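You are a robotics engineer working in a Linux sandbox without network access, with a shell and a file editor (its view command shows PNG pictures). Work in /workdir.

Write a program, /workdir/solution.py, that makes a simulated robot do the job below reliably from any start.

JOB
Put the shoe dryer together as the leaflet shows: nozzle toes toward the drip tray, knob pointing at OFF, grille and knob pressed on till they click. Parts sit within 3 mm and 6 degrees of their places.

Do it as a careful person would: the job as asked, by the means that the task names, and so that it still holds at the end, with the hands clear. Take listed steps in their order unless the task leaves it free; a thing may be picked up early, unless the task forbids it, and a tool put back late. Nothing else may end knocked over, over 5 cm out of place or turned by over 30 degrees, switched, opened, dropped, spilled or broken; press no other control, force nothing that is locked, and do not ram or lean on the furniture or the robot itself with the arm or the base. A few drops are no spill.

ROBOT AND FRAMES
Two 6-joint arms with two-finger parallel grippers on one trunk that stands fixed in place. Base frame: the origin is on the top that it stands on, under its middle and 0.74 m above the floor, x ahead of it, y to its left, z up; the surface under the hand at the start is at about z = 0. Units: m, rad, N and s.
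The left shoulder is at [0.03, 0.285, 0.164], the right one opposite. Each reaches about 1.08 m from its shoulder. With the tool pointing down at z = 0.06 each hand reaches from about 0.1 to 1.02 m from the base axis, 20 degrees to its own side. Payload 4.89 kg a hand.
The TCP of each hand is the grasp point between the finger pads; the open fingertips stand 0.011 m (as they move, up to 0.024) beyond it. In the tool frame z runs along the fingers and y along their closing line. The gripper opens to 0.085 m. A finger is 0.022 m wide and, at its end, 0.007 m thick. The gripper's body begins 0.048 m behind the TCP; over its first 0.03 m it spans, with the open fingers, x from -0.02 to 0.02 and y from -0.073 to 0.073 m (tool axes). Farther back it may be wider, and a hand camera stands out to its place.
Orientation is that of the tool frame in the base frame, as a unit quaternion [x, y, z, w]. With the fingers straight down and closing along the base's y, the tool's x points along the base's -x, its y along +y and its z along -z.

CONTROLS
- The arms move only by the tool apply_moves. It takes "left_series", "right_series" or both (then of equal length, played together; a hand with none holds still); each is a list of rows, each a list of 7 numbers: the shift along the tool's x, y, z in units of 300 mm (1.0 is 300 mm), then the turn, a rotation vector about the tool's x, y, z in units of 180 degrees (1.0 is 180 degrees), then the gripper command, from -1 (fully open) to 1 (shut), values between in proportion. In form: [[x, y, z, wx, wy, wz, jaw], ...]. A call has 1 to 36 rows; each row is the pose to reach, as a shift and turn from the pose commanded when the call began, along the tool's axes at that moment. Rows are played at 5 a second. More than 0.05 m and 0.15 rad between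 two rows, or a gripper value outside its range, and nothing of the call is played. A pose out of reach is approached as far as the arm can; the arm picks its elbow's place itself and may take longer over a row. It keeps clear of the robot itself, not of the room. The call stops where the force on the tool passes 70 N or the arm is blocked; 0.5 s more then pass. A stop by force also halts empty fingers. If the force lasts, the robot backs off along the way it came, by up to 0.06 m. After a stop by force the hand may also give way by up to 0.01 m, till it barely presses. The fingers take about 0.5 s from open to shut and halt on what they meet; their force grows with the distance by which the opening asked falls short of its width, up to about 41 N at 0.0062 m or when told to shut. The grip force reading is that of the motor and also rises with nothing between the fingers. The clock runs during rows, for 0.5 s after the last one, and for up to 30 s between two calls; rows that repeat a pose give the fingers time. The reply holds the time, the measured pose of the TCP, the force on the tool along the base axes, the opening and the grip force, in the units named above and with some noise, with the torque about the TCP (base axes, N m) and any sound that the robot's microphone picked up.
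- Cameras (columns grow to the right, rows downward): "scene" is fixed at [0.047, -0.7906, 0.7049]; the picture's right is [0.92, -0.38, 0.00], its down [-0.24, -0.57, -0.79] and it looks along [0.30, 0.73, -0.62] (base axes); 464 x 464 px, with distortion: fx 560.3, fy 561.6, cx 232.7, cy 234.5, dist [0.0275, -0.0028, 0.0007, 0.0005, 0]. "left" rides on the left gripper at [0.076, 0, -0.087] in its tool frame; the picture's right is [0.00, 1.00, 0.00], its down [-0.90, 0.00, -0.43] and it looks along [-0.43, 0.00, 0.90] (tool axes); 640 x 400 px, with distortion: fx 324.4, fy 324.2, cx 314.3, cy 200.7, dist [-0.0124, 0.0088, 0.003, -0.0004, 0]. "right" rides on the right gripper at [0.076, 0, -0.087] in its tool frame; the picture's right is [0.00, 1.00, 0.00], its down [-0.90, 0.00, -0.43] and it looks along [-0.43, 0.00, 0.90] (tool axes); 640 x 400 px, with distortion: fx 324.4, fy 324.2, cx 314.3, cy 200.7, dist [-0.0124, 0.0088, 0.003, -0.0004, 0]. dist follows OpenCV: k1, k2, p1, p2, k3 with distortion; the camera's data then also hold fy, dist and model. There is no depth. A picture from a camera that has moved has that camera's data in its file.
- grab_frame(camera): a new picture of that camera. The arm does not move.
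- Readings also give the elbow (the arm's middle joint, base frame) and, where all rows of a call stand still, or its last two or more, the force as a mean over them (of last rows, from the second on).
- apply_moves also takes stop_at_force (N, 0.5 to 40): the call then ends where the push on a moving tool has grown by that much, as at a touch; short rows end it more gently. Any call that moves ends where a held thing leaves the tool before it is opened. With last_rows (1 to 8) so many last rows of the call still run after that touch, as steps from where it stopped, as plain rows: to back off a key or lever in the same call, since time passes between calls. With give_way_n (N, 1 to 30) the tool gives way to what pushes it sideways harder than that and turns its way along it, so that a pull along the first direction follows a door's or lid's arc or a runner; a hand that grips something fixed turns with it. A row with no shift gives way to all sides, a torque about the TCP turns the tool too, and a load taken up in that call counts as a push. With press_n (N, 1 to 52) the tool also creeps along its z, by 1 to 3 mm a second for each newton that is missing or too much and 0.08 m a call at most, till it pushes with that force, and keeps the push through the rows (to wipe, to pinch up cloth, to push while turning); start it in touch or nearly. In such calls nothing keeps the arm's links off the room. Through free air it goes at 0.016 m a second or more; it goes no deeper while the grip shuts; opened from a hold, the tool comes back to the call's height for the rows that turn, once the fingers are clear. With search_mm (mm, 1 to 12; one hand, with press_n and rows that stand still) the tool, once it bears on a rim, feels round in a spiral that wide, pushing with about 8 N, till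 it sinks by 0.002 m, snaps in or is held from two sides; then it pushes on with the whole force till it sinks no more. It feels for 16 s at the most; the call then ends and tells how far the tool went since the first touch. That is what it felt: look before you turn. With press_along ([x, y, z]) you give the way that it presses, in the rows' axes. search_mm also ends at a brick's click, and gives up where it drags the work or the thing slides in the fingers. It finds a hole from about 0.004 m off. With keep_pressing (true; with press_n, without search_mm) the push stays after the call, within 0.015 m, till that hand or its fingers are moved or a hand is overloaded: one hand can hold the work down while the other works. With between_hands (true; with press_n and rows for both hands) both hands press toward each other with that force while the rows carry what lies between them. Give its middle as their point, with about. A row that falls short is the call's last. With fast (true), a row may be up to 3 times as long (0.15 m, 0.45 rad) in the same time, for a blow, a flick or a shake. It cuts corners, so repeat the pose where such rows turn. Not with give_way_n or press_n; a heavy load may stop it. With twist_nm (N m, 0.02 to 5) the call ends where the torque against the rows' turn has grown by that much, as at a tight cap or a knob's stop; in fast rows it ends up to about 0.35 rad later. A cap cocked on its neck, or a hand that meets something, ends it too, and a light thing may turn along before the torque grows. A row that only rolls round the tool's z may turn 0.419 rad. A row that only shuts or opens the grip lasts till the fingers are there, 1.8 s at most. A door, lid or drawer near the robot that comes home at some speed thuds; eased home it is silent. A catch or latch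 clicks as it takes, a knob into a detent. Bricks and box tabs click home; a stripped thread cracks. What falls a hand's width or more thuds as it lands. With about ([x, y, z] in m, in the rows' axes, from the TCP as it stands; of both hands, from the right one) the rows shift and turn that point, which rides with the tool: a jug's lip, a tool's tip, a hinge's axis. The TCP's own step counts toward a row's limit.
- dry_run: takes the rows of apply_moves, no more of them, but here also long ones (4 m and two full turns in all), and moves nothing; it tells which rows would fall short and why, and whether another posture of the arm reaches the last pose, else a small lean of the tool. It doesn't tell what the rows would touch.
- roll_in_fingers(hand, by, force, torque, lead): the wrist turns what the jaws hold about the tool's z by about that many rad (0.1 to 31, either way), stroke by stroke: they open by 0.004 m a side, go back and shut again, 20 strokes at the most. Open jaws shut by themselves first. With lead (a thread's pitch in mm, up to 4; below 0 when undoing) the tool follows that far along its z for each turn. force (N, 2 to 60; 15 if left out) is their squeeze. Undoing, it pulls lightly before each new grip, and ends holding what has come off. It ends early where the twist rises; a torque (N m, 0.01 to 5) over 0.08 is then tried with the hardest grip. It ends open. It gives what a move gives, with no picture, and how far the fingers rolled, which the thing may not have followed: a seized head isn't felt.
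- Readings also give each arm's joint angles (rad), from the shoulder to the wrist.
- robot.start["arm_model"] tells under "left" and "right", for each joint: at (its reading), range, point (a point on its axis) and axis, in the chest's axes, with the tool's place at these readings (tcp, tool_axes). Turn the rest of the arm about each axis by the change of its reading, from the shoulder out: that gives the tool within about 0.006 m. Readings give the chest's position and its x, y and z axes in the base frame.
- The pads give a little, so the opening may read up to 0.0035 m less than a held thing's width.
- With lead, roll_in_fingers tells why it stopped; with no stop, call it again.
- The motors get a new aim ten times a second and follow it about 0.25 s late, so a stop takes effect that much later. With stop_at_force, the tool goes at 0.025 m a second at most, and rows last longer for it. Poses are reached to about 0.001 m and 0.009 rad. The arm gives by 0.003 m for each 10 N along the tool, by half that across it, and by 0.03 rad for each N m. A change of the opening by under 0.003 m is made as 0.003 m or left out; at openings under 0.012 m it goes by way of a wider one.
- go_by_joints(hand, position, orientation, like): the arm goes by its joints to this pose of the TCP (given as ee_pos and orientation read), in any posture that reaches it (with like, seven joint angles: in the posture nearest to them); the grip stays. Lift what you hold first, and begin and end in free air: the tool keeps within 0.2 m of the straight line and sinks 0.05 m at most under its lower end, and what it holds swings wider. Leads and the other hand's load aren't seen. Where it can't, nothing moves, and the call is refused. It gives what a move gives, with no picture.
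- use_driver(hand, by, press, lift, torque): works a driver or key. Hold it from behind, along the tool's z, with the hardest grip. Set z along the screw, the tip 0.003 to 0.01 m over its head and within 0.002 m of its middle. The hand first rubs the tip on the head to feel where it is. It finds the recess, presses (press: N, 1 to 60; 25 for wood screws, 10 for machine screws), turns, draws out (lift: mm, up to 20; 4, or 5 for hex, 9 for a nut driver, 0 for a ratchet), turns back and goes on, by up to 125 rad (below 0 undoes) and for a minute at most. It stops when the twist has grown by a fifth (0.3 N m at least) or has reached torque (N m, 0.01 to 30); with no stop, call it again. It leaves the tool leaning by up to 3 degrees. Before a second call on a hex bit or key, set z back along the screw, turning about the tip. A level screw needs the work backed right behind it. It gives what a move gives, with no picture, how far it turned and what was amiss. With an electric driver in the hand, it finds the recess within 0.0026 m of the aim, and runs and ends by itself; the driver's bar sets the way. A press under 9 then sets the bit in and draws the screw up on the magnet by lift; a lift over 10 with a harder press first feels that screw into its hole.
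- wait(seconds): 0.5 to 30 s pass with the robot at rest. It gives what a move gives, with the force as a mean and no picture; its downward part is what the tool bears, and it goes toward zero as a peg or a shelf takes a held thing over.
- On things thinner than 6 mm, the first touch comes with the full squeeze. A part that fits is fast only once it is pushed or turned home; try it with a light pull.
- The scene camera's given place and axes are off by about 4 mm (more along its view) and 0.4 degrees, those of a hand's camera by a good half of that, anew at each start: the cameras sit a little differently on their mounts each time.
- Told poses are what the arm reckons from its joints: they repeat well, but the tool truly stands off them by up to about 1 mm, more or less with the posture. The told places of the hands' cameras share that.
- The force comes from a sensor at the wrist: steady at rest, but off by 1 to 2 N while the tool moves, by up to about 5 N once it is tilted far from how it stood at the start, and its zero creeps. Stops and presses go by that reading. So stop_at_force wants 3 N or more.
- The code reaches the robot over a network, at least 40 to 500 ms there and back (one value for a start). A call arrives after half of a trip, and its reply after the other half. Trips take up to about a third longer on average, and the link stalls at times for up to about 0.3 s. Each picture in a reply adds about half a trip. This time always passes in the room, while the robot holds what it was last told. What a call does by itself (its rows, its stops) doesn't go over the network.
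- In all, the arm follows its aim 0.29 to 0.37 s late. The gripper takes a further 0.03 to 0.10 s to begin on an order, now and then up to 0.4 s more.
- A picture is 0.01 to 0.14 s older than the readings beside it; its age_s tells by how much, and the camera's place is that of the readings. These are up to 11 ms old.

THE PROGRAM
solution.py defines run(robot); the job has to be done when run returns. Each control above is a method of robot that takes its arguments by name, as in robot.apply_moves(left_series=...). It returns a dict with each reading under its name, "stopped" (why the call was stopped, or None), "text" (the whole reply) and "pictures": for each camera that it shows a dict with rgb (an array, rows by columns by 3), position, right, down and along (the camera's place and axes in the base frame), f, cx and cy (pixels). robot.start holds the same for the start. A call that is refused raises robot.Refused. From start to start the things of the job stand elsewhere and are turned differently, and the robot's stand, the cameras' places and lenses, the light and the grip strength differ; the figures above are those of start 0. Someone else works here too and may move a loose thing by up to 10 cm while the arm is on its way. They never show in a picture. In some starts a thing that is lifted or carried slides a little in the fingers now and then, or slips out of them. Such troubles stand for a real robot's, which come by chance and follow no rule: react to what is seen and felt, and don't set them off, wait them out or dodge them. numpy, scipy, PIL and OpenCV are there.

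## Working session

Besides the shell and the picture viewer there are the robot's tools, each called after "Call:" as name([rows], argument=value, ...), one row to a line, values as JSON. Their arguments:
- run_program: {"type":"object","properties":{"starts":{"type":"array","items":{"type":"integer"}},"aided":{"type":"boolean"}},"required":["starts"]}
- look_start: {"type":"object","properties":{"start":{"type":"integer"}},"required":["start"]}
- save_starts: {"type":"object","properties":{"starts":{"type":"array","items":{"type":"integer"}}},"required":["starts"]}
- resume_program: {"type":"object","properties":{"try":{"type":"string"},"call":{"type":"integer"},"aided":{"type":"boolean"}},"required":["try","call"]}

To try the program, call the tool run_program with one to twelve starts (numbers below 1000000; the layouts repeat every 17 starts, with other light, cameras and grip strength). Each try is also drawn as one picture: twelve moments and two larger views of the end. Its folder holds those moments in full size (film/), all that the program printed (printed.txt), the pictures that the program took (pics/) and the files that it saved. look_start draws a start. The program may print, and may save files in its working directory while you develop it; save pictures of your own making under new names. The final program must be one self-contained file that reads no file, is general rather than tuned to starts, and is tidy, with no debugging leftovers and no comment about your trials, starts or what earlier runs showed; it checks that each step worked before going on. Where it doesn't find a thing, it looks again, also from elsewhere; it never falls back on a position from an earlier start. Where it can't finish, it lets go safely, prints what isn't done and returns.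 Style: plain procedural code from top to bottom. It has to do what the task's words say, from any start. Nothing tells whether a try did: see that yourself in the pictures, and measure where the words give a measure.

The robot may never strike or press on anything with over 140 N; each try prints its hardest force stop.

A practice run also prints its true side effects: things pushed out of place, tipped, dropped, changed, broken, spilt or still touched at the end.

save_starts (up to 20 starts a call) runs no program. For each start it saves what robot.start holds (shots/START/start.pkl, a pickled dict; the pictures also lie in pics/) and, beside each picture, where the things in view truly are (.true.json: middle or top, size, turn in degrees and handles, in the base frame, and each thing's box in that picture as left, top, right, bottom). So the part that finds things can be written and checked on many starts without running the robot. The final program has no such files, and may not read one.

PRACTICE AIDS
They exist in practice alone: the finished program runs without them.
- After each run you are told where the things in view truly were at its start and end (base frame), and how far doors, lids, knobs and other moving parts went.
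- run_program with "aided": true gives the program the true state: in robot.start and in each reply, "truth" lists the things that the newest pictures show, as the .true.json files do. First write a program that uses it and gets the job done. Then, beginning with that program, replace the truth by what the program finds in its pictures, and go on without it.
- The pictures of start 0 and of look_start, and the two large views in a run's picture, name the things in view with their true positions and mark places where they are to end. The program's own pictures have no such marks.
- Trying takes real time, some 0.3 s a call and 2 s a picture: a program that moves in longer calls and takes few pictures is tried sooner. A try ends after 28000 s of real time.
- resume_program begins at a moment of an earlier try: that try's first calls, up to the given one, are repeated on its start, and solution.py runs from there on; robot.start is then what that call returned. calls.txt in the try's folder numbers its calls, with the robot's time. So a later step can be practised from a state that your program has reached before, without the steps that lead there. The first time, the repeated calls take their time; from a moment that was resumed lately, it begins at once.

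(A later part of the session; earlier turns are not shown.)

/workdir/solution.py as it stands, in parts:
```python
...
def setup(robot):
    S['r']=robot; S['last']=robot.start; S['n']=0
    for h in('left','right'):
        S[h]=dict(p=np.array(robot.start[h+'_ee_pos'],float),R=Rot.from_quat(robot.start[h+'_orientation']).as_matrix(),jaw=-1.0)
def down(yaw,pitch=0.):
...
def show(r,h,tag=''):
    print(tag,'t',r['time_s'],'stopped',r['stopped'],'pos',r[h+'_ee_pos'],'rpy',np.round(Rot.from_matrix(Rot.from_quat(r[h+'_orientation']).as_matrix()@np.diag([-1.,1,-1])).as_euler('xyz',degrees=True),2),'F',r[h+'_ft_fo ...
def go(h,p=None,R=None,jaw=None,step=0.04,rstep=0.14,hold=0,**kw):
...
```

View /workdir/pics/a.png

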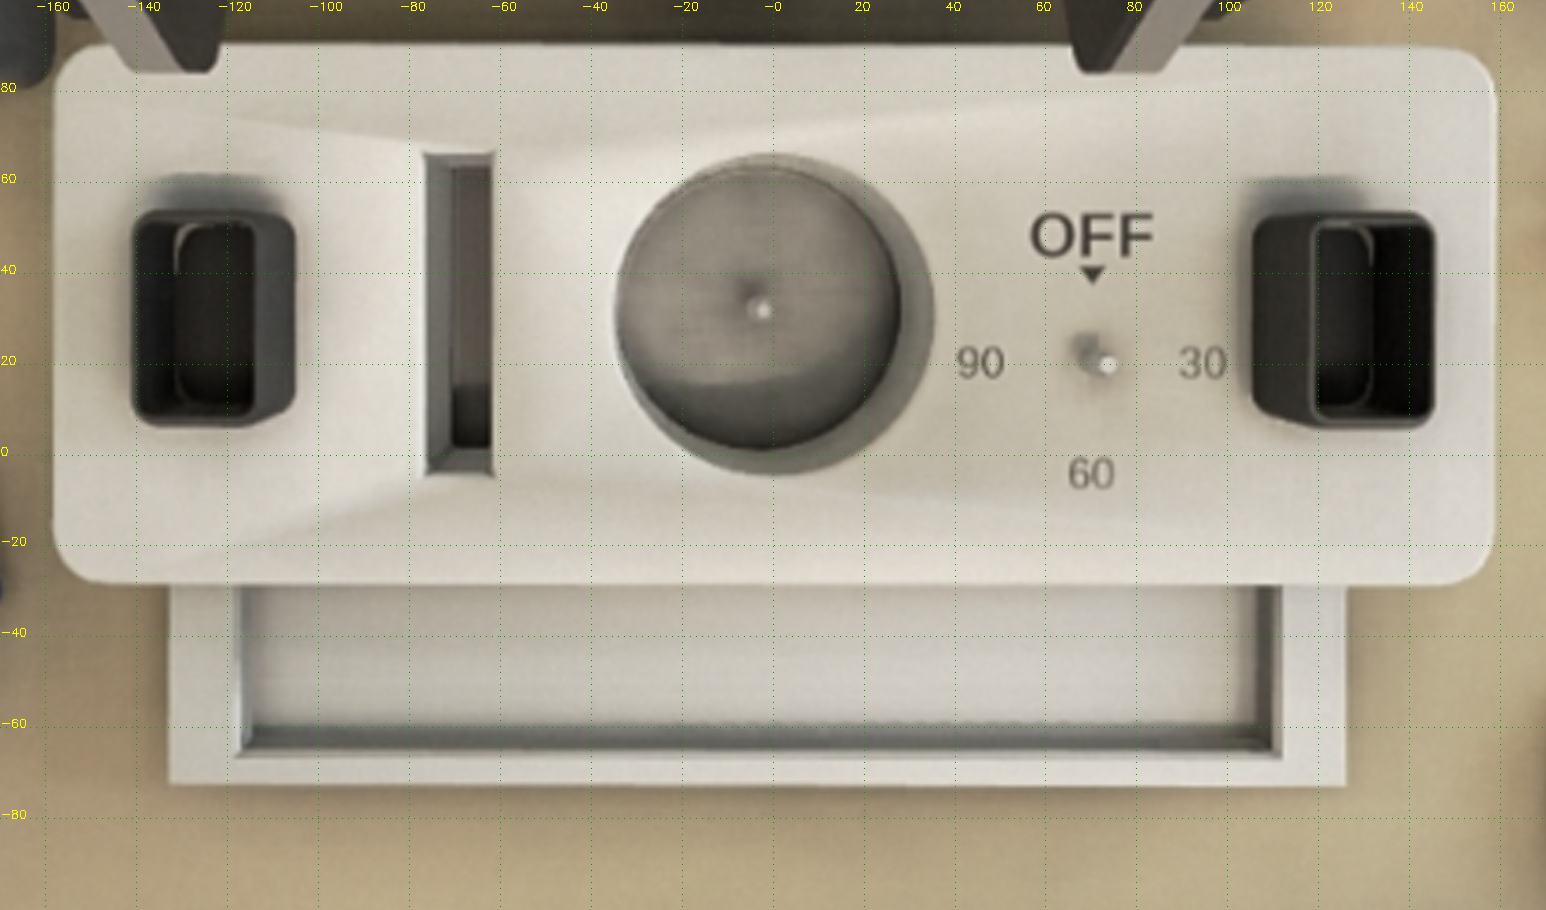

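View /workdir/pics/b.png

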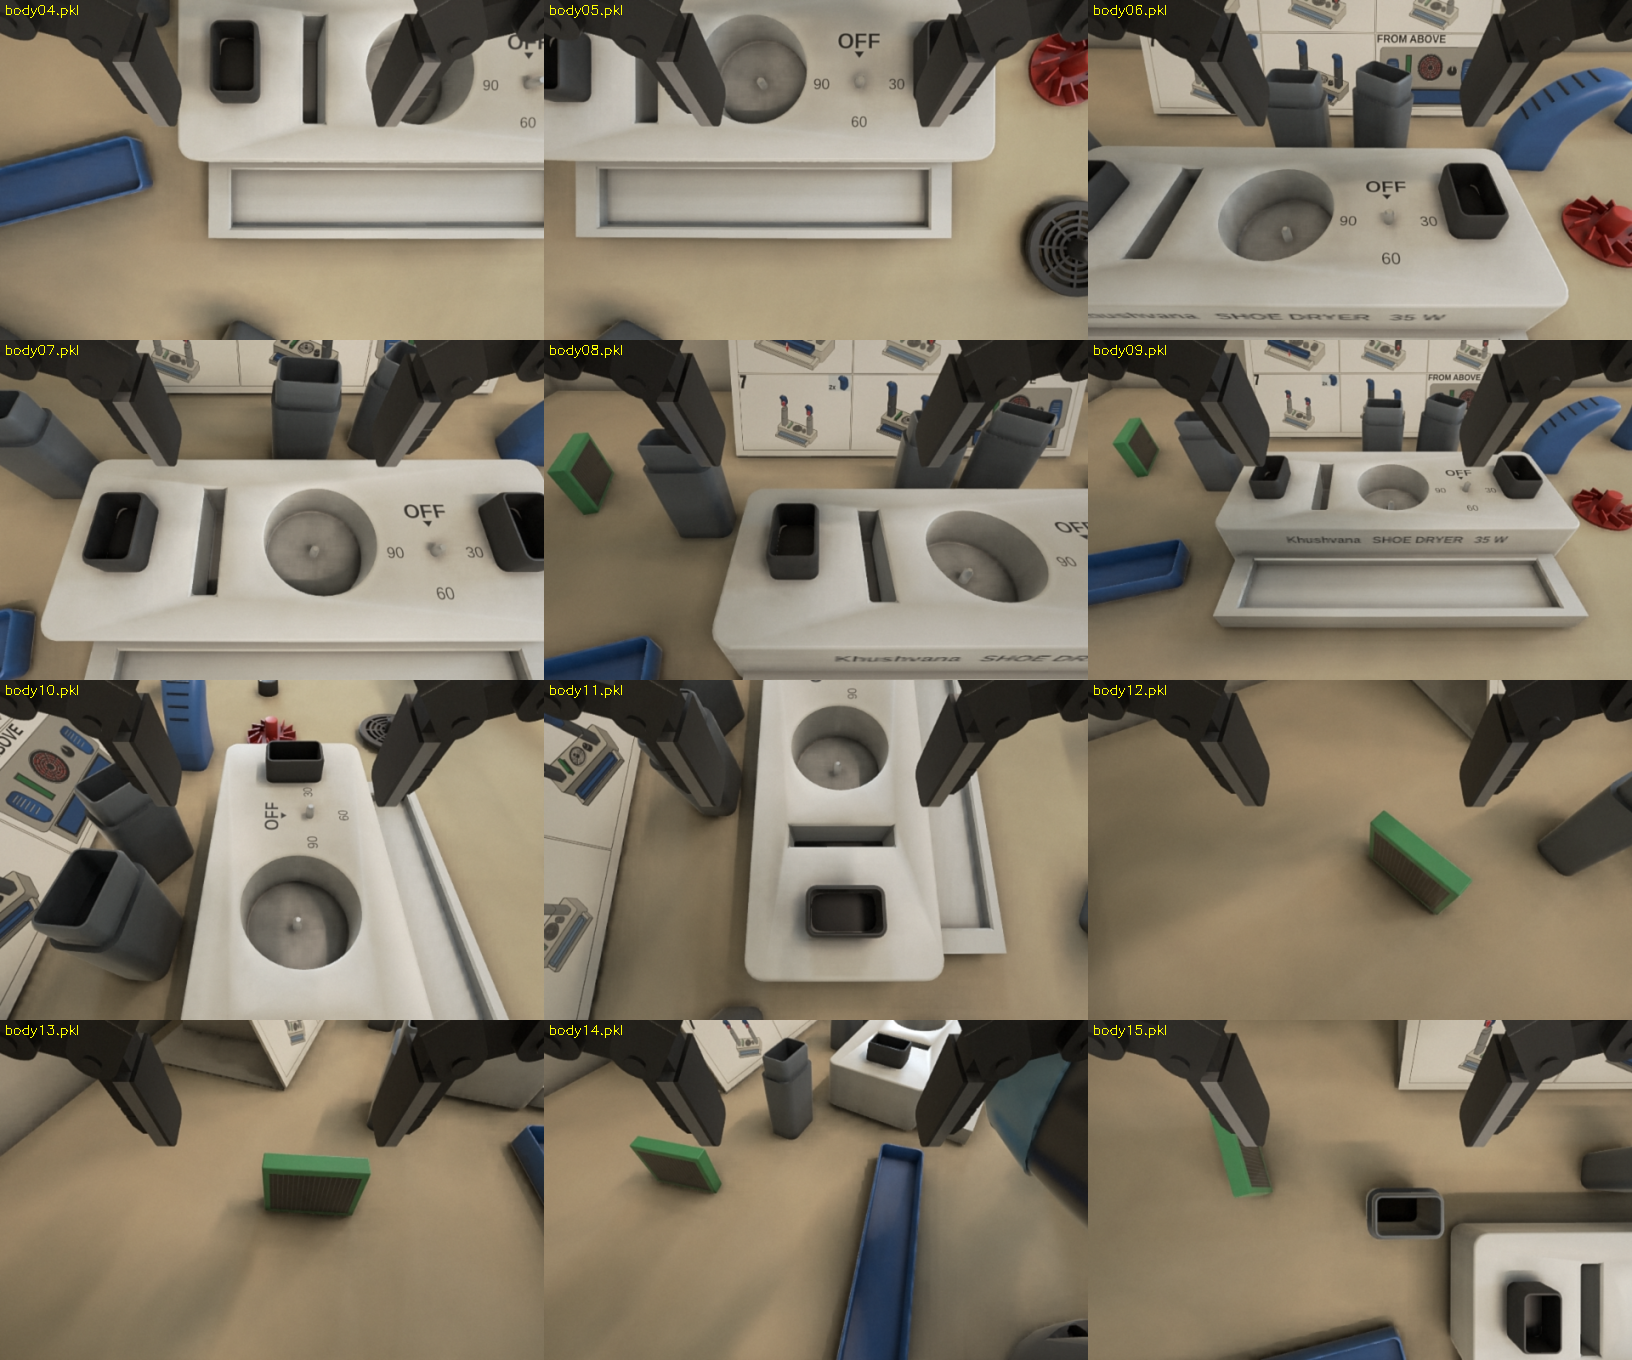

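```bash
cd /workdir
cat > dev/p1_arm.py <<'E'
"""Assembles the shoe dryer as its leaflet shows.

The hand cameras find the table's walls, the leaflet, the dryer body and the loose parts by
fitting shape models to the pictures. Each part is then gripped by whichever arm gets at it,
measured in the fingers, lined up with its place, pushed home by feel and checked by sight.
Lengths are in metres. A pose is a 4 x 4 matrix, in the base frame unless it is said otherwise.
"""
import cv2
import numpy as np
from scipy.spatial.transform import Rotation

HANDS = ("left", "right")
OTHER = {"left": "right", "right": "left"}
MIRROR = {"left": np.array([1.0, 1.0, 1.0]), "right": np.array([1.0, -1.0, 1.0])}
UP = np.array([0.0, 0.0, 1.0])
FULL_OPEN = 0.085

state = {}


class Trouble(Exception):
    """A step did not go as it should."""


# ---------------------------------------------------------------- poses

def shift(x=0.0, y=0.0, z=0.0):
    pose = np.eye(4)
    pose[:3, 3] = x, y, z
    return pose


def turn(axis, degrees):
    pose = np.eye(4)
    pose[:3, :3] = Rotation.from_euler(axis, degrees, degrees=True).as_matrix()
    return pose


def inverse(pose):
    return np.linalg.inv(pose)


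def carry(pose, points):
    return np.asarray(points) @ pose[:3, :3].T + pose[:3, 3]


def nudged(pose, step):
    """The pose shifted by step[:3] and turned about its own origin by the rotation vector step[3:]."""
    new = pose.copy()
    new[:3, :3] = Rotation.from_rotvec(step[3:]).as_matrix() @ pose[:3, :3]
    new[:3, 3] += step[:3]
    return new


def difference(pose, reference):
    """The step with which nudged() takes the reference to the pose."""
    spin = Rotation.from_matrix(pose[:3, :3] @ reference[:3, :3].T).as_rotvec()
    return np.r_[pose[:3, 3] - reference[:3, 3], spin]


def heading(pose):
    return np.degrees(np.arctan2(pose[1, 0], pose[0, 0]))


def unit(vectors):
    return vectors / np.maximum(np.linalg.norm(vectors, axis=-1, keepdims=True), 1e-12)


DOWN = turn("y", 180)


# ---------------------------------------------------------------- the arms

ARM_ROOT = np.array([0.06, 0.42, 0.164])
UPPER_ARM, FOREARM, SIDE_STEP, WRIST, HAND_LENGTH = 0.425, 0.392, 0.134, 0.1, 0.242
JOINT_LOW = np.array([-2.9, -1.6, 0.15, -1.1, 0.35, -3.0])
JOINT_HIGH = np.array([2.9, 1.9, 2.82, 4.7, 2.79, 3.0])
LINK_RADII = np.repeat([0.068, 0.051, 0.068, 0.045, 0.048], [3, 8, 4, 8, 10])
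SHOULDER_BALLS, FOREARM_BALLS, WRIST_BALLS = slice(0, 11), slice(15, 21), slice(23, 33)


def arm_shape(hand, joints):
    """Tool poses, and the middles of the balls that wrap the links, for rows of joint angles."""
    q = np.atleast_2d(joints)
    zero = np.zeros(len(q))
    ahead = np.stack([np.cos(q[:, 0]), -np.sin(q[:, 0]), zero], 1)
    aside = np.stack([np.sin(q[:, 0]), np.cos(q[:, 0]), zero], 1)
    pitch = q[:, 1] + q[:, 2] - q[:, 3]

    def way(angle):
        return np.sin(angle)[:, None] * ahead + np.cos(angle)[:, None] * UP

    def along(origin, direction, lengths):
        return origin[:, None] + direction[:, None] * np.array(lengths)[:, None]

    upper, fore, neck = way(q[:, 1]), way(q[:, 1] + q[:, 2]), way(pitch + np.pi / 2)
    axes = np.stack([ahead, aside, zero[:, None] + UP], 2)
    axes = axes @ Rotation.from_euler("YXZ", np.c_[pitch, q[:, 4] - np.pi / 2, q[:, 5]]).as_matrix() @ DOWN[:3, :3]
    root = zero[:, None] + ARM_ROOT
    elbow = root + UPPER_ARM * upper
    wrist = elbow + FOREARM * fore
    head = wrist - SIDE_STEP * aside + WRIST * neck
    balls = np.concatenate([
        along(root, -aside, [0.08, 0.12, 0.155]),
        along(root - 0.138 * aside, upper, np.linspace(0.06, 0.365, 8)),
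        along(elbow, -aside, [0.015, 0.06, 0.11, 0.155]),
        along(elbow - 0.007 * aside, fore, np.linspace(0.06, 0.35, 8)),
        along(wrist, aside, [0.018, -0.03, -0.075]),
        along(wrist - SIDE_STEP * aside, neck, [-0.025, 0.015, 0.055]),
        along(head, axes[:, :, 2], [-0.025, 0.015, 0.055, 0.095])], 1)
    mirror = MIRROR[hand]
    tools = np.tile(np.eye(4), (len(q), 1, 1))
    tools[:, :3, :3] = axes * mirror * mirror[:, None]
    tools[:, :3, 3] = (head + HAND_LENGTH * axes[:, :, 2]) * mirror
    return tools, balls * mirror


def joints_for(hand, tools):
    """Joint angles, elbow up, for tool poses; a row is NaN where its pose is out of reach."""
    tools = np.asarray(tools).reshape(-1, 4, 4)
    mirror = MIRROR[hand]
    axes = tools[:, :3, :3] * mirror * mirror[:, None]
    head = tools[:, :3, 3] * mirror - HAND_LENGTH * axes[:, :, 2] - ARM_ROOT
    radius = np.hypot(head[:, 0], head[:, 1])
    with np.errstate(invalid="ignore"):
        pan = np.arctan2(head[:, 1], head[:, 0]) + np.arcsin(SIDE_STEP / np.maximum(radius, SIDE_STEP))
        local = Rotation.from_euler("z", -pan[:, None]).as_matrix() @ axes @ DOWN[:3, :3]
        pitch = np.arctan2(local[:, 0, 2], local[:, 2, 2])
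        lean = -np.arcsin(np.clip(local[:, 1, 2], -1, 1))
        roll = np.arctan2(local[:, 1, 0], local[:, 1, 1])
        out = np.sqrt(radius ** 2 - SIDE_STEP ** 2) - WRIST * np.cos(pitch)
        high = head[:, 2] + WRIST * np.sin(pitch)
        elbow = np.arccos((out ** 2 + high ** 2 - UPPER_ARM ** 2 - FOREARM ** 2) / (2 * UPPER_ARM * FOREARM))
        lift = np.arctan2(out, high) - np.arctan2(FOREARM * np.sin(elbow), UPPER_ARM + FOREARM * np.cos(elbow))
    q = np.stack([-pan, lift, elbow, lift + elbow - pitch, lean + np.pi / 2, roll], 1)
    q[~(np.all((q > JOINT_LOW) & (q < JOINT_HIGH), 1) & (radius > 0.17))] = np.nan
    return q


def tip_reach(opening):
    """How far the fingertips stand beyond the TCP at this opening."""
    return np.sqrt(0.05715 ** 2 - (opening / 2 - 0.0049) ** 2) - 0.032


def hand_balls(opening):
    """Balls (x, y, z, radius) that wrap the gripper and its camera, in the tool frame."""
    half, tip = opening / 2, tip_reach(opening)
    balls = [(0, 0, -0.125, 0.043), (0, 0, -0.098, 0.042), (0.055, 0, -0.113, 0.016)]
    for side in (1, -1):
        balls += [(0.084, 0.008 * side, -0.099, 0.026), (0, 0.016 * side, -0.068, 0.021),
                  (-0.044, 0.011 * side, -0.088, 0.018), (-0.044, 0.011 * side, -0.115, 0.018),
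                  (0, side * (0.04 + 0.28 * half), -0.088, 0.021), (0, side * (0.025 + 0.7 * half), -0.064, 0.02)]
        for x in (-0.0072, 0.0, 0.0072):
            balls += [(x, side * (half + 0.0037), tip - back, 0.0039) for back in (0.0039, 0.011, 0.022)]
        for x in (-0.004, 0.004):
            balls += [(x, side * (half + 0.009), tip - back, 0.006) for back in (0.012, 0.022, 0.033)]
            balls += [(2.5 * x, side * (half + out), tip - 0.05, 0.01) for out in (0.007, 0.022)]
    return np.array(balls)


def joints_now(hand):
    return np.delete(np.array(state["reading"][hand + "_joint angles"], float), 2)


def tool_now(hand):
    pose = shift(*state["reading"][hand + "_ee_pos"])
    pose[:3, :3] = Rotation.from_quat(state["reading"][hand + "_orientation"]).as_matrix()
    return pose


def opening_now(hand):
    return float(np.clip(state["reading"][hand + "_grip_width"], 0, FULL_OPEN))


def whole_arm(hand, joints=None):
    """All balls (x, y, z, radius) of an arm and its hand."""
    tools, links = arm_shape(hand, joints_now(hand) if joints is None else joints)
    grip = hand_balls(opening_now(hand))
    grip = grip[grip[:, 3] > 0.005]
    return np.r_[np.c_[links[0], LINK_RADII], np.c_[carry(tools[0], grip[:, :3]), grip[:, 3]]]


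# ---------------------------------------------------------------- keeping clear

def block(pose, half_x, half_y, low, high, rounding=0.0, berth=0.0):
    """An obstacle: a prism with rounded corners, and the extra berth that it is given."""
    return pose @ shift(z=(low + high) / 2), np.array([half_x, half_y, (high - low) / 2]), rounding, berth


FIXTURES = [block(shift(), 0.052, 0.052, 0, 0.09, 0.052, 0.006),
            block(shift(-0.02), 0.095, 0.026, 0.085, 0.12, 0.01, 0.006),
            block(shift(z=0.1) @ turn("y", -15), 0.026, 0.026, 0, 1.0, 0.026, 0.012)]
FIXTURES += [block(shift(0.06, y), radius, radius, 0, top, radius, 0.006)
             for y in (0.42, -0.42) for radius, top in ((0.076, 0.05), (0.064, 0.228))]
OWN_FOOT = {"left": (3, 4), "right": (5, 6)}


def block_distance(obstacle, points):
    pose, half, rounding, berth = obstacle
    over = np.abs((points - pose[:3, 3]) @ pose[:3, :3]) - half
    flat = over[..., :2] + rounding
    flat = np.linalg.norm(np.maximum(flat, 0), axis=-1) + np.minimum(flat.max(-1), 0) - rounding
    high = over[..., 2]
    return np.hypot(np.maximum(flat, 0), np.maximum(high, 0)) + np.minimum(np.maximum(flat, high), 0) - berth


def ball_distance(points, radii, balls):
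    """For each row of points, the least gap between their balls and the given ones."""
    square = (points ** 2).sum(-1)[..., None] + (balls[..., None, :, :3] ** 2).sum(-1)
    square = square - 2 * points @ np.swapaxes(balls[..., :3], -1, -2)
    return (np.sqrt(np.maximum(square, 0)) - radii[:, None] - balls[..., None, :, 3]).min((-1, -2))


def clearance(hand, joints, obstacles, opening, load=None, other_arm=None):
    """For each row of joint angles, the least room that the arm, the hand and its load have to spare."""
    joints = np.atleast_2d(joints)
    room = np.full(len(joints), -1.0)
    valid = ~np.isnan(joints).any(1)
    if not valid.any():
        return room
    tools, links = arm_shape(hand, joints[valid])
    grip = hand_balls(opening)
    grip[:, 3] += np.where(grip[:, 3] > 0.012, 0.003, 0.0)
    bare = len(LINK_RADII) + len(grip)
    if load is not None:
        grip = np.r_[grip, load]
    points = np.concatenate([links, grip[:, :3] @ np.swapaxes(tools[:, :3, :3], 1, 2) + tools[:, None, :3, 3]], 1)
    radii = np.r_[LINK_RADII + 0.006, grip[:, 3]]
    gaps = np.minimum(state["far wall"] - points[..., 0], state["left wall"] - points[..., 1]) - 0.004
    gaps = np.minimum(gaps, points[..., 1] + 0.95)
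    gaps[:, :bare] = np.minimum(gaps[:, :bare], points[:, :bare, 2] + 0.002)
    for index, obstacle in enumerate(FIXTURES + obstacles):
        pose, half = obstacle[:2]
        near = ((points - pose[:3, 3]) ** 2).sum(-1) < (np.linalg.norm(half) + radii + 0.06) ** 2
        if index in OWN_FOOT[hand]:
            near[:, :WRIST_BALLS.start] = False
        if near.any():
            gaps[near] = np.minimum(gaps[near], block_distance(obstacle, points[near]))
    gaps -= radii
    gaps[:, :3] += 0.012
    least = gaps.min(1)
    own = np.concatenate([links, np.broadcast_to(LINK_RADII[:, None], links.shape[:2] + (1,))], 2)
    coarse = np.flatnonzero((radii > 0.005) | (np.arange(len(radii)) >= bare))
    for first, balls in ((WRIST_BALLS.start, SHOULDER_BALLS), (WRIST_BALLS.stop, FOREARM_BALLS)):
        outer = coarse[coarse >= first]
        least = np.minimum(least, ball_distance(points[:, outer], radii[outer], own[:, balls]) - 0.008)
    if other_arm is not None:
        least = np.minimum(least, ball_distance(points[:, coarse], radii[coarse], other_arm) - 0.012)
    room[valid] = least
    return room


def joint_line(start, end):
    steps = np.abs(end - start) @ [0.7, 0.7, 0.5, 0.35, 0.3, 0.14] / 0.02
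    return np.linspace(start, end, int(steps) + 2)


def tool_line(start, end, step=0.02):
    """Tool poses along the straight way between two poses, both ends included."""
    gap = difference(end, start)
    count = int(max(np.linalg.norm(gap[:3]), 0.3 * np.linalg.norm(gap[3:])) / step) + 1
    return np.array([nudged(start, gap * k / count) for k in range(count + 1)])


def find_path(hand, start, goal, room_at, berth=0.015, tries=150):
    """Corners of a free way in joint space, or None. It keeps the berth, except close to tight ends."""
    ends = np.array([start, goal])
    end_room = np.minimum(room_at(ends), berth) - 0.002
    if end_room[1] < -0.003:
        return None

    def free(a, b):
        line = joint_line(a, b)
        away = np.abs(line[:, None] - ends) @ [0.7, 0.7, 0.5, 0.35, 0.3, 0.14]
        needed = np.minimum((end_room + 0.1 * np.maximum(away - 0.03, 0)).min(1), berth)
        heads = arm_shape(hand, line)[1][:, -4, :2] * MIRROR[hand][:2] - ARM_ROOT[:2]
        if np.linalg.norm(heads, axis=1).min() < 0.16:
            return False
        return all((room_at(line[k::3]) >= needed[k::3]).all() for k in range(min(3, len(line))))

    if free(start, goal):
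        return [start, goal]
    tools = arm_shape(hand, ends)[0]
    trees = [[(start, None)], [(goal, None)]]
    random = np.random.default_rng(0)
    for attempt in range(tries):
        if attempt < 8:
            via = joints_for(hand, shift(z=0.06 * (attempt // 2 + 1)) @ tools[attempt % 2])[0]
        else:
            mix = random.uniform()
            via = mix * start + (1 - mix) * goal
            jog = random.normal(size=6) * [0.1, 0.1, 0.08, 0.15, 0.15, 0.3] * random.choice([0.5, 1.0, 1.8])
            via = joints_for(hand, nudged(arm_shape(hand, via)[0][0], jog + [0, 0, 0.06, 0, 0, 0]))[0]
        if room_at(via)[0] < 0.5 * berth:
            continue
        joined = []
        for tree in trees:
            order = np.argsort([np.abs(node - via) @ [3, 3, 2, 1, 1, 0.5] for node, _ in tree])
            parent = next((k for k in order[:2] if free(tree[k][0], via)), None)
            if parent is not None:
                tree.append((via, parent))
                joined.append(tree)
        if len(joined) == 2:
            halves = []
            for tree in trees:
                halves.append([tree[-1]])
                while halves[-1][-1][1] is not None:
                    halves[-1].append(tree[halves[-1][-1][1]])
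            corners = [node for node, _ in halves[0][::-1] + halves[1][1:]]
            path, at = [start], 0
            while at < len(corners) - 1:
                at = next(k for k in range(len(corners) - 1, at, -1) if k == at + 1 or free(corners[at], corners[k]))
                path.append(corners[at])
            return path
    return None


# ---------------------------------------------------------------- moving

def play(hand, poses, origin=None, **options):
    """Moves the tool through the poses, taken as steps from the origin (the measured pose if none is given)."""
    origin = tool_now(hand) if origin is None else origin
    for first in range(0, len(poses), 36):
        rows = []
        for pose in poses[first:first + 36]:
            step = inverse(origin) @ pose
            spin = Rotation.from_matrix(step[:3, :3]).as_rotvec()
            rows.append([*map(float, step[:3, 3] / 0.3), *map(float, spin / np.pi), state["jaw"][hand]])
        state["reading"] = state["robot"].apply_moves(**{hand + "_series": rows}, **options)
        if state["reading"]["stopped"]:
            break
        origin = poses[first + len(rows) - 1]
    return state["reading"]["stopped"]


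def glide(hand, goal, step=0.035, **options):
    """Moves the tool straight to the goal; tells why it stopped short, if it did."""
    poses = list(tool_line(tool_now(hand), goal, step)[1:])
    return play(hand, poses + ([] if options else poses[-1:]), **options)


def follow(hand, path):
    """Moves the arm along a way in joint space."""
    poses = []
    for start, end in zip(path, path[1:]):
        line = np.linspace(start, end, 60)
        tools = arm_shape(hand, line)[0]
        shifts = np.linalg.norm(np.diff(tools[:, :3, 3], axis=0), axis=1) / 0.04
        spins = Rotation.from_matrix(tools[1:, :3, :3] @ np.swapaxes(tools[:-1, :3, :3], 1, 2)).magnitude() / 0.135
        swings = np.abs(np.diff(line, axis=0)).max(1) / 0.16
        rows = np.r_[0, np.cumsum(np.max([shifts, spins, swings], 0) + 1e-9)]
        marks = np.interp(np.linspace(0, rows[-1], int(rows[-1]) + 2)[1:], rows, np.linspace(0, 1, 60))
        poses += list(arm_shape(hand, start + np.r_[marks, 1.0][:, None] * (end - start))[0])
    stopped = play(hand, poses, arm_shape(hand, path[0])[0][0])
    if stopped:
        raise Trouble(f"the {hand} arm was stopped on its way: {stopped}")
    if np.linalg.norm(tool_now(hand)[:3, 3] - poses[-1][:3, 3]) > 0.01:
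        raise Trouble(f"the {hand} arm fell short of its aim")


def set_jaws(hand, opening):
    state["jaw"][hand] = float(np.clip(1 - 2 * opening / FULL_OPEN, -1, 1))
    play(hand, [tool_now(hand)] * 2)


def model_joints(hand):
    """The joint angles at which the arm model gives the measured tool pose."""
    joints = joints_for(hand, tool_now(hand))[0]
    return joints if np.abs(joints - joints_now(hand)).max() < 0.05 else joints_now(hand)

E
cat > dev/t_plan.py <<'E'
exec(open('/workdir/dev/p1_arm.py').read())
import pickle,time
CAM=np.eye(4); CAM[:3,:3]=np.array([[0,1,0],[-.903,0,-.43],[-.43,0,.903]]).T; CAM[:3,3]=.076,0,-.087
def aim(eye,target,yaw):
    along=unit(np.array(target,float)-eye); f=np.array([np.cos(np.radians(yaw)),np.sin(np.radians(yaw)),0])
    right=unit(np.cross(f,along)); c=shift(*eye); c[:3,:3]=np.c_[right,np.cross(along,right),along]
    return c@inverse(CAM)
if __name__=='__main__':
    for s in range(17):
        state['reading']=pickle.load(open(f'/workdir/shots/{s}/start.pkl','rb')); state['far wall']=.69; state['left wall']=.535
        print(s,[ (np.abs(joints_for(h,tool_now(h))[0]-joints_now(h)).max().round(4),whole_arm(h)[:,:2].__add__(whole_arm(h)[:,3:]).max(0).round(3)) for h in HANDS],clearance('left',joints_now('left'),[],.085,None,whole_arm('right')).round(3))
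    obs=[block(shift(),1,1,0,.11),block(shift(.7,.02),.27,.36,0,.275)]
    for h in HANDS:
      for eye,tg,yaw in (((.42,.26,.46),(.42,.30,0),0),((.42,.28,.46),(.38,.36,0),0),((.45,.05,.46),(.47,.05,0),0),((.25,.08,.44),(.2,.08,0),0),((.3,.17,.42),(.15,.27,0),0),((.3,.17,.42),(.15,.27,0),-40),((.2,.05,.4),(.05,.17,0),-45),((.36,.42,.44),(.3,.45,0),0),((.3,.55,.44),(.25,.5,0),30)):
        m=MIRROR[h]; T=aim(np.array(eye)*m,np.array(tg)*m,yaw*m[1]); q=joints_for(h,T)
        t=time.time(); c=clearance(h,np.repeat(q,30,0),obs,.085,None,None)[0]
        print(h,eye,tg,yaw,T[:3,3].round(2),q.round(2),c.round(3),round(time.time()-t,3))
E
python3 dev/t_plan.py
```

```text
0 [(np.float64(0.0009), array([0.595, 0.468])), (np.float64(0.0007), array([ 0.561, -0.181]))] [0.057]
1 [(np.float64(0.0015), array([0.591, 0.469])), (np.float64(0.0012), array([ 0.591, -0.109]))] [0.056]
2 [(np.float64(0.0008), array([0.555, 0.475])), (np.float64(0.0005), array([ 0.715, -0.196]))] [0.05]
3 [(np.float64(0.0014), array([0.585, 0.473])), (np.float64(0.0018), array([ 0.616, -0.196]))] [0.052]
4 [(np.float64(0.0007), array([0.643, 0.469])), (np.float64(0.0008), array([ 0.63 , -0.197]))] [0.04]
5 [(np.float64(0.0015), array([0.583, 0.587])), (np.float64(0.001), array([0.619, 0.008]))] [-0.062]
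6 [(np.float64(0.002), array([0.624, 0.471])), (np.float64(0.001), array([ 0.622, -0.128]))] [0.054]
7 [(np.float64(0.0016), array([0.645, 0.458])), (np.float64(0.0023), array([ 0.618, -0.197]))] [0.038]
8 [(np.float64(0.0014), array([0.368, 0.51 ])), (np.float64(0.0013), array([ 0.615, -0.028]))] [0.015]
9 [(np.float64(0.0008), array([0.523, 0.6  ])), (np.float64(0.0014), array([0.619, 0.007]))] [-0.075]
10 [(np.float64(0.0014), array([0.698, 0.451])), (np.float64(0.0013), array([ 0.673, -0.199]))] [-0.015]
11 [(np.float64(0.0008), array([0.68 , 0.465])), (np.float64(0.0011), array([ 0.562, -0.181]))] [0.003]
12 [(np.float64(0.001), array([0.537, 0.495])), (np.float64(0.0021), array([ 0.614, -0.03 ]))] [0.03]
13 [(np.float64(0.0019), array([0.625, 0.633])), (np.float64(0.0012), array([0.622, 0.039]))] [-0.108]
14 [(np.float64(0.0016), array([0.558, 0.475])), (np.float64(0.0015), array([ 0.581, -0.138]))] [0.05]
15 [(np.float64(0.0013), array([0.652, 0.499])), (np.float64(0.0008), array([ 0.646, -0.197]))] [0.026]
16 [(np.float64(0.0019), array([0.562, 0.609])), (np.float64(0.001), array([0.458, 0.109]))] [-0.084]
left (0.42, 0.26, 0.46) (0.42, 0.3, 0) 0 [0.45 0.27 0.35] [[0.07 0.06 1.46 1.06 1.62 0.1 ]] -0.008 0.002
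left (0.42, 0.28, 0.46) (0.38, 0.36, 0) 0 [0.44 0.3  0.35] [[0.04 0.08 1.45 0.98 1.7  0.13]] -0.008 0.001
left (0.45, 0.05, 0.46) (0.47, 0.05, 0) 0 [0.49 0.05 0.35] [[0.41 0.34 1.12 1.09 1.42 0.38]] -0.008 0.002
left (0.25, 0.08, 0.44) (0.2, 0.08, 0) 0 [0.27 0.08 0.33] [[ 0.51 -0.05  1.64  1.1   1.31  0.44]] -0.008 0.002
left (0.3, 0.17, 0.42) (0.15, 0.27, 0) 0 [0.29 0.2  0.31] [[0.3  0.01 1.67 0.87 1.52 0.37]] -0.008 0.002
left (0.3, 0.17, 0.42) (0.15, 0.27, 0) -40 [0.29 0.18 0.31] [[ 0.5   0.09  1.6   0.85  1.69 -0.17]] -0.008 0.002
left (0.2, 0.05, 0.4) (0.05, 0.17, 0) -45 [0.18 0.06 0.29] [[ 0.84  0.2   1.53  0.85  1.5  -0.01]] -0.008 0.002
left (0.36, 0.42, 0.44) (0.3, 0.45, 0) 0 [0.38 0.43 0.33] [[-0.29 -0.12  1.7   1.04  1.78 -0.21]] -0.058 0.001
left (0.3, 0.55, 0.44) (0.25, 0.5, 0) 30 [0.31 0.55 0.33] [[-0.84 -0.18  1.75  0.99  1.71 -0.28]] -0.191 0.001
right (0.42, 0.26, 0.46) (0.42, 0.3, 0) 0 [ 0.45 -0.27  0.35] [[0.07 0.06 1.46 1.06 1.62 0.1 ]] -0.008 0.001
right (0.42, 0.28, 0.46) (0.38, 0.36, 0) 0 [ 0.44 -0.3   0.35] [[0.04 0.08 1.45 0.98 1.7  0.13]] -0.008 0.001
right (0.45, 0.05, 0.46) (0.47, 0.05, 0) 0 [ 0.49 -0.05  0.35] [[0.41 0.34 1.12 1.09 1.42 0.38]] -0.008 0.001
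right (0.25, 0.08, 0.44) (0.2, 0.08, 0) 0 [ 0.27 -0.08  0.33] [[ 0.51 -0.05  1.64  1.1   1.31  0.44]] -0.008 0.002
right (0.3, 0.17, 0.42) (0.15, 0.27, 0) 0 [ 0.29 -0.2   0.31] [[0.3  0.01 1.67 0.87 1.52 0.37]] -0.008 0.002
right (0.3, 0.17, 0.42) (0.15, 0.27, 0) -40 [ 0.29 -0.18  0.31] [[ 0.5   0.09  1.6   0.85  1.69 -0.17]] -0.008 0.002
right (0.2, 0.05, 0.4) (0.05, 0.17, 0) -45 [ 0.18 -0.06  0.29] [[ 0.84  0.2   1.53  0.85  1.5  -0.01]] -0.008 0.002
right (0.36, 0.42, 0.44) (0.3, 0.45, 0) 0 [ 0.38 -0.43  0.33] [[-0.29 -0.12  1.7   1.04  1.78 -0.21]] -0.008 0.001
right (0.3, 0.55, 0.44) (0.25, 0.5, 0) 30 [ 0.31 -0.55  0.33] [[-0.84 -0.18  1.75  0.99  1.71 -0.28]] -0.008 0.001
```

```bash
cd /workdir && python3 - <<'E'
s=open('dev/p1_arm.py').read()
s=s.replace("""        if index in OWN_FOOT[hand]:
            near[:, :WRIST_BALLS.start] = False
""","""        near[:, :WRIST_BALLS.start if index in OWN_FOOT[hand] else 4] = False
""")
s=s.replace("    gaps[:, :3] += 0.012\n","")
open('dev/p1_arm.py','w').write(s)
E
cat > dev/x_collect.py <<'E'
import pickle,time
CAM=np.eye(4); CAM[:3,:3]=np.array([[0,1,0],[-.903,0,-.43],[-.43,0,.903]]).T; CAM[:3,3]=.076,0,-.087
CAM[:3,:3]=Rotation.from_matrix(CAM[:3,:3]).as_matrix()
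def aim(eye,target,yaw):
    along=unit(np.array(target,float)-eye); f=np.array([np.cos(np.radians(yaw)),np.sin(np.radians(yaw)),0])
    right=unit(np.cross(f,along)); c=shift(*eye); c[:3,:3]=np.c_[right,np.cross(along,right),along]
    return c@inverse(CAM)
def run(robot):
    state.update(robot=robot,reading=robot.start,jaw={h:-1.0 for h in HANDS})
    truth={}; pics=[]
    def note(r):
        for t in r['truth']:
            for k in list(truth):
                if k[0]==t['name'] and (t['name'] not in('air tube','shoe nozzle') or np.hypot(*np.subtract(k[1],t['centre'])[:2])<.02): del truth[k]
            truth[(t['name'],tuple(t['centre']))]=t
    note(robot.start)
    def shot(h,tag):
        r=robot.grab_frame(camera=h); note(r); c=dict(r['pictures'][h]); c.update(hand=h,tag=tag,truth=r['truth'],reading={k:v for k,v in state['reading'].items() if k not in('pictures','truth','arm_model')}); pics.append(c)
    ext=np.max([(whole_arm(h)[:,:2]+whole_arm(h)[:,3:]).max(0) for h in HANDS],0)
    state['far wall']=max(.69,ext[0]+.012); state['left wall']=max(.54,ext[1]+.012)
    for h in HANDS:
        T=tool_now(h); T[2,3]=max(T[2,3],.34); glide(h,T)
    obs=[block(shift(),1,1,0,.1),block(shift(.7,.02),.27,.36,0,.275)]
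    def goto(h,T,quiet=False):
        q=joints_for(h,T)[0]; oa=whole_arm(OTHER[h]); t=time.time()
        p=None if np.isnan(q).any() else find_path(h,model_joints(h),q,lambda j:clearance(h,j,obs,.085,None,oa))
        if p is None:
            if not quiet: print('no path',h,T[:3,3].round(2))
            return False
        if len(p)>2: print('path',len(p),round(time.time()-t,2))
        follow(h,p); return True
    park={'left':aim((.42,.27,.46),(.42,.33,0),0),'right':aim((.40,-.40,.46),(.40,-.40,0),0)}
    goto('right',park['right']); shot('right','s'); goto('left',park['left']); shot('left','s')
    for h in HANDS:
        m=MIRROR[h]
        for eye,tg,yaw in (((.45,.08,.46),(.47,.05,0),0),((.24,.04,.42),(.16,.06,0),0),((.26,.16,.40),(.13,.26,0),-30),((.32,.27 if h=='left' else .52,.44),(.25,.42 if h=='left' else .5,0),0)):
            if goto(h,aim(np.array(eye)*m,np.array(tg)*m,yaw*m[1])): shot(h,'s')
        goto(h,park[h])
    print(len(truth),'things')
    if len(truth)>=13:
        obs.clear()
    for t in truth.values():
        obs.append(block(shift(*t['centre'][:2])@turn('z',t['yaw']),t['size'][0]/2,t['size'][1]/2 if t['tilt']==0 else .04,0,t['foot_top_z'][1],0,.005))
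    body=[t for t in truth.values() if t['name']=='dryer body'][0]
    B=shift(*body['centre'][:2])@turn('z',body['yaw'])@shift(y=.03)
    for h in HANDS:
        for yaw,off in((0,0),(90,15),(-90,15),(180,25)):
            f=np.array([np.cos(np.radians(yaw)),np.sin(np.radians(yaw)),0]); c=B[:3,3]+[0,0,.06]
            for y2 in (yaw,yaw+25,yaw-25):
                if goto(h,aim(c+.26*(UP*np.cos(np.radians(off))-f*np.sin(np.radians(off))),c+.02*f,y2),True): shot(h,'body'); break
        for t in list(truth.values()):
            if 'dryer' in t['name'] or (t['centre'][1]>0)!=(h=='left'): continue
            for y in sorted([(t['yaw']+90+k*180+180)%360-180 for k in(0,1)],key=abs):
                if goto(h,shift(*t['centre'][:2],max(.14,t['foot_top_z'][1]+.08))@turn('z',y)@DOWN,True): shot(h,'hover '+t['name']); break
            else: print('no hover',t['name'],t['centre'])
        goto(h,park[h])
    pickle.dump(dict(pics=pics,truth=list(truth.values())),open('data.pkl','wb'))
E
cat dev/p1_arm.py dev/x_collect.py > solution.py
```

```text
(no output)
```

Call:
run_program(starts=[0,9,13], aided=true)

```text
start 0: the program ran to its end; ended at 127 s after 57 calls; force stops 0; side effects: none; picture: runs/007_start0/film.png
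truly, at the start (base frame, m): dryer body middle [0.316, -0.023, 0.04], turned -87.0 degrees; charcoal filter middle [0.459, 0.239, 0.027], turned 162.0 degrees; drip tray middle [0.409, 0.37, 0.011], turned 1.0 degrees; air tube middle [0.353, 0.224, 0.048], turned -170.0 degrees; air tube middle [0.47, -0.117, 0.048], turned 15.0 degrees; air tube middle [0.164, 0.084, 0.048], turned -147.0 degrees; shoe nozzle middle [0.47, -0.211, 0.049], turned 27.0 degrees; shoe nozzle middle [0.414, -0.324, 0.049], turned -156.0 degrees; fan grille middle [0.205, -0.334, 0.012], turned -172.0 degrees; timer knob middle [0.441, -0.432, 0.01], turned -141.0 degrees; dryer leaflet middle [0.617, -0.047, 0.133], turned -90.0 degrees
truly, at the end (base frame, m): dryer body middle [0.316, -0.023, 0.04], turned -87.0 degrees; charcoal filter middle [0.459, 0.239, 0.027], turned 162.0 degrees; drip tray middle [0.409, 0.37, 0.011], turned 1.0 degrees; air tube middle [0.07, 0.117, 0.048], turned -124.0 degrees; air tube middle [0.353, 0.224, 0.048], turned -170.0 degrees; air tube middle [0.47, -0.117, 0.048], turned 15.0 degrees; air tube middle [0.164, 0.084, 0.048], turned -147.0 degrees; shoe nozzle middle [0.47, -0.211, 0.049], turned 27.0 degrees; shoe nozzle middle [0.414, -0.324, 0.049], turned -156.0 degrees; fan grille middle [0.205, -0.334, 0.012], turned -172.0 degrees; timer knob middle [0.441, -0.432, 0.01], turned -141.0 degrees
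truly, parts that move: brown carton left top flap turns from 90 (shut) to 0 (open) degrees: 0 at the start, 0 to 0 on the way, 0 at the end; brown carton front top flap turns from 90 (shut) to 0 (open) degrees: 0 at the start, 0 to 0 on the way, 0 at the end
15 things
path 4 0.05
no hover drip tray [0.409, 0.37, 0.011]
no hover air tube [0.07, 0.117, 0.048]
no hover air tube [0.164, 0.084, 0.048]
path 3 0.08
no hover air tube [0.47, -0.117, 0.048]
no hover shoe nozzle [0.47, -0.211, 0.049]
no hover fan grille [0.205, -0.334, 0.012]

start 9: the program ran to its end; ended at 125 s after 64 calls; force stops 0; side effects: none; picture: runs/007_start9/film.png
truly, at the start (base frame, m): dryer body middle [0.25, 0.051, 0.04], turned -92.0 degrees; fan wheel middle [-0.025, -0.131, 0.014], turned 0.0 degrees; charcoal filter middle [0.025, 0.202, 0.027], turned 76.0 degrees; drip tray middle [0.184, 0.375, 0.011], turned -90.0 degrees; air tube middle [0.312, 0.299, 0.048], turned -156.0 degrees; air tube middle [0.448, 0.334, 0.048], turned -101.0 degrees; air tube middle [0.436, 0.419, 0.048], turned 144.0 degrees; shoe nozzle middle [0.287, -0.189, 0.049], turned 37.0 degrees; shoe nozzle middle [0.434, -0.303, 0.049], turned 40.0 degrees; fan grille middle [0.199, -0.317, 0.012], turned -31.0 degrees; timer knob middle [0.293, -0.308, 0.01], turned -41.0 degrees; dryer leaflet middle [0.509, 0.046, 0.133], turned -104.0 degrees
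truly, at the end (base frame, m): dryer body middle [0.25, 0.051, 0.04], turned -92.0 degrees; fan wheel middle [-0.025, -0.131, 0.014], turned 0.0 degrees; charcoal filter middle [0.025, 0.202, 0.027], turned 76.0 degrees; drip tray middle [0.184, 0.375, 0.011], turned -90.0 degrees; air tube middle [0.269, 0.552, 0.048], turned 146.0 degrees; air tube middle [0.312, 0.299, 0.048], turned -156.0 degrees; air tube middle [0.448, 0.334, 0.048], turned -101.0 degrees; air tube middle [0.436, 0.419, 0.048], turned 144.0 degrees; shoe nozzle middle [0.287, -0.189, 0.049], turned 37.0 degrees; shoe nozzle middle [0.434, -0.303, 0.049], turned 40.0 degrees; fan grille middle [0.199, -0.317, 0.012], turned -31.0 degrees; timer knob middle [0.293, -0.308, 0.01], turned -41.0 degrees; dryer leaflet middle [0.509, 0.046, 0.133], turned -104.0 degrees
16 things
path 3 0.02
no hover air tube [0.269, 0.552, 0.048]
no hover charcoal filter [0.025, 0.202, 0.027]
no hover drip tray [0.184, 0.375, 0.011]
path 3 0.02
path 3 0.02
path 3 0.06
path 3 0.01
path 3 0.05
path 3 0.01
path 3 0.09
path 3 0.06
no hover fan grille [0.199, -0.317, 0.012]

start 13: the program ran to its end; ended at 125 s after 65 calls; force stops 0; side effects: none; picture: runs/007_start13/film.png
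truly, at the start (base frame, m): dryer body middle [0.303, 0.053, 0.04], turned -90.0 degrees; fan wheel middle [0.128, -0.19, 0.014], turned 26.0 degrees; charcoal filter middle [0.49, 0.371, 0.027], turned 102.0 degrees; drip tray middle [0.238, 0.417, 0.011], turned -100.0 degrees; air tube middle [0.438, 0.03, 0.048], turned -170.0 degrees; air tube middle [0.355, 0.309, 0.048], turned -111.0 degrees; air tube middle [0.445, 0.289, 0.048], turned 100.0 degrees; air tube middle [0.449, 0.501, 0.048], turned 138.0 degrees; shoe nozzle middle [0.426, -0.198, 0.049], turned 50.0 degrees; shoe nozzle middle [0.389, -0.386, 0.049], turned 88.0 degrees; fan grille middle [0.259, -0.184, 0.012], turned -80.0 degrees; timer knob middle [0.248, -0.389, 0.01], turned -110.0 degrees; dryer leaflet middle [0.589, 0.016, 0.133], turned -91.0 degrees
truly, at the end (base frame, m): dryer body middle [0.303, 0.053, 0.04], turned -90.0 degrees; fan wheel middle [0.128, -0.19, 0.014], turned 26.0 degrees; charcoal filter middle [0.49, 0.371, 0.027], turned 102.0 degrees; drip tray middle [0.238, 0.417, 0.011], turned -100.0 degrees; air tube middle [0.438, 0.03, 0.048], turned -170.0 degrees; air tube middle [0.355, 0.309, 0.048], turned -111.0 degrees; air tube middle [0.445, 0.289, 0.048], turned 100.0 degrees; air tube middle [0.449, 0.501, 0.048], turned 138.0 degrees; shoe nozzle middle [0.426, -0.198, 0.049], turned 50.0 degrees; shoe nozzle middle [0.389, -0.386, 0.049], turned 88.0 degrees; fan grille middle [0.259, -0.184, 0.012], turned -80.0 degrees; timer knob middle [0.248, -0.389, 0.01], turned -110.0 degrees; dryer leaflet middle [0.589, 0.016, 0.133], turned -91.0 degrees
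16 things
path 3 0.01
path 4 0.06
no hover drip tray [0.238, 0.417, 0.011]
no hover air tube [0.438, 0.03, 0.048]
path 3 0.07
path 3 0.02
path 4 0.05
path 3 0.07
no hover timer knob [0.248, -0.389, 0.01]
```

```bash
ls /workdir/runs
```

```text
002_start1
003_start0
004_start5
005_start5
006_start5
007_start0
007_start13
007_start9
```

```bash
cd /workdir && cat > dev/dsheet.py <<'E'
import sys,pickle,cv2,numpy as np
d=pickle.load(open(sys.argv[1],'rb')); ims=[]
for i,c in enumerate(d['pics']):
    if c['tag'].startswith(sys.argv[2]):
        im=cv2.resize(np.ascontiguousarray(c['rgb'][::-1,::-1,::-1]),None,fx=.6,fy=.6,interpolation=cv2.INTER_AREA)
        cv2.putText(im,f"{i} {c['hand']} {c['tag']}",(4,14),0,.45,(0,255,255),1); ims.append(im)
ims+=[ims[0]*0]*(-len(ims)%4)
cv2.imwrite('/workdir/pics/a.png',np.vstack([np.hstack(ims[i:i+4]) for i in range(0,len(ims),4)]))
print([(t['name'],t['centre']) for t in d['truth'] if t['name'] not in('air tube','shoe nozzle')])
E
python3 dev/dsheet.py runs/007_start0/data.pkl s
```

```text
[('toddler shoe', [0.171, -0.905, 0.022]), ('shoe cream jar', [0.296, -0.815, 0.019]), ('suede brush', [0.331, -0.905, 0.014]), ('brown carton left top flap', [0.331, -1.065, 0.009]), ('brown carton front top flap', [0.335, -1.1, 0.002]), ('fan wheel', [0.053, -0.206, 0.014]), ('dryer body', [0.316, -0.023, 0.04]), ('charcoal filter', [0.459, 0.239, 0.027]), ('drip tray', [0.409, 0.37, 0.011]), ('fan grille', [0.205, -0.334, 0.012]), ('timer knob', [0.441, -0.432, 0.01]), ('shoe lace packet', [0.381, -0.81, 0.011]), ('dryer leaflet', [0.617, -0.047, 0.133])]
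```

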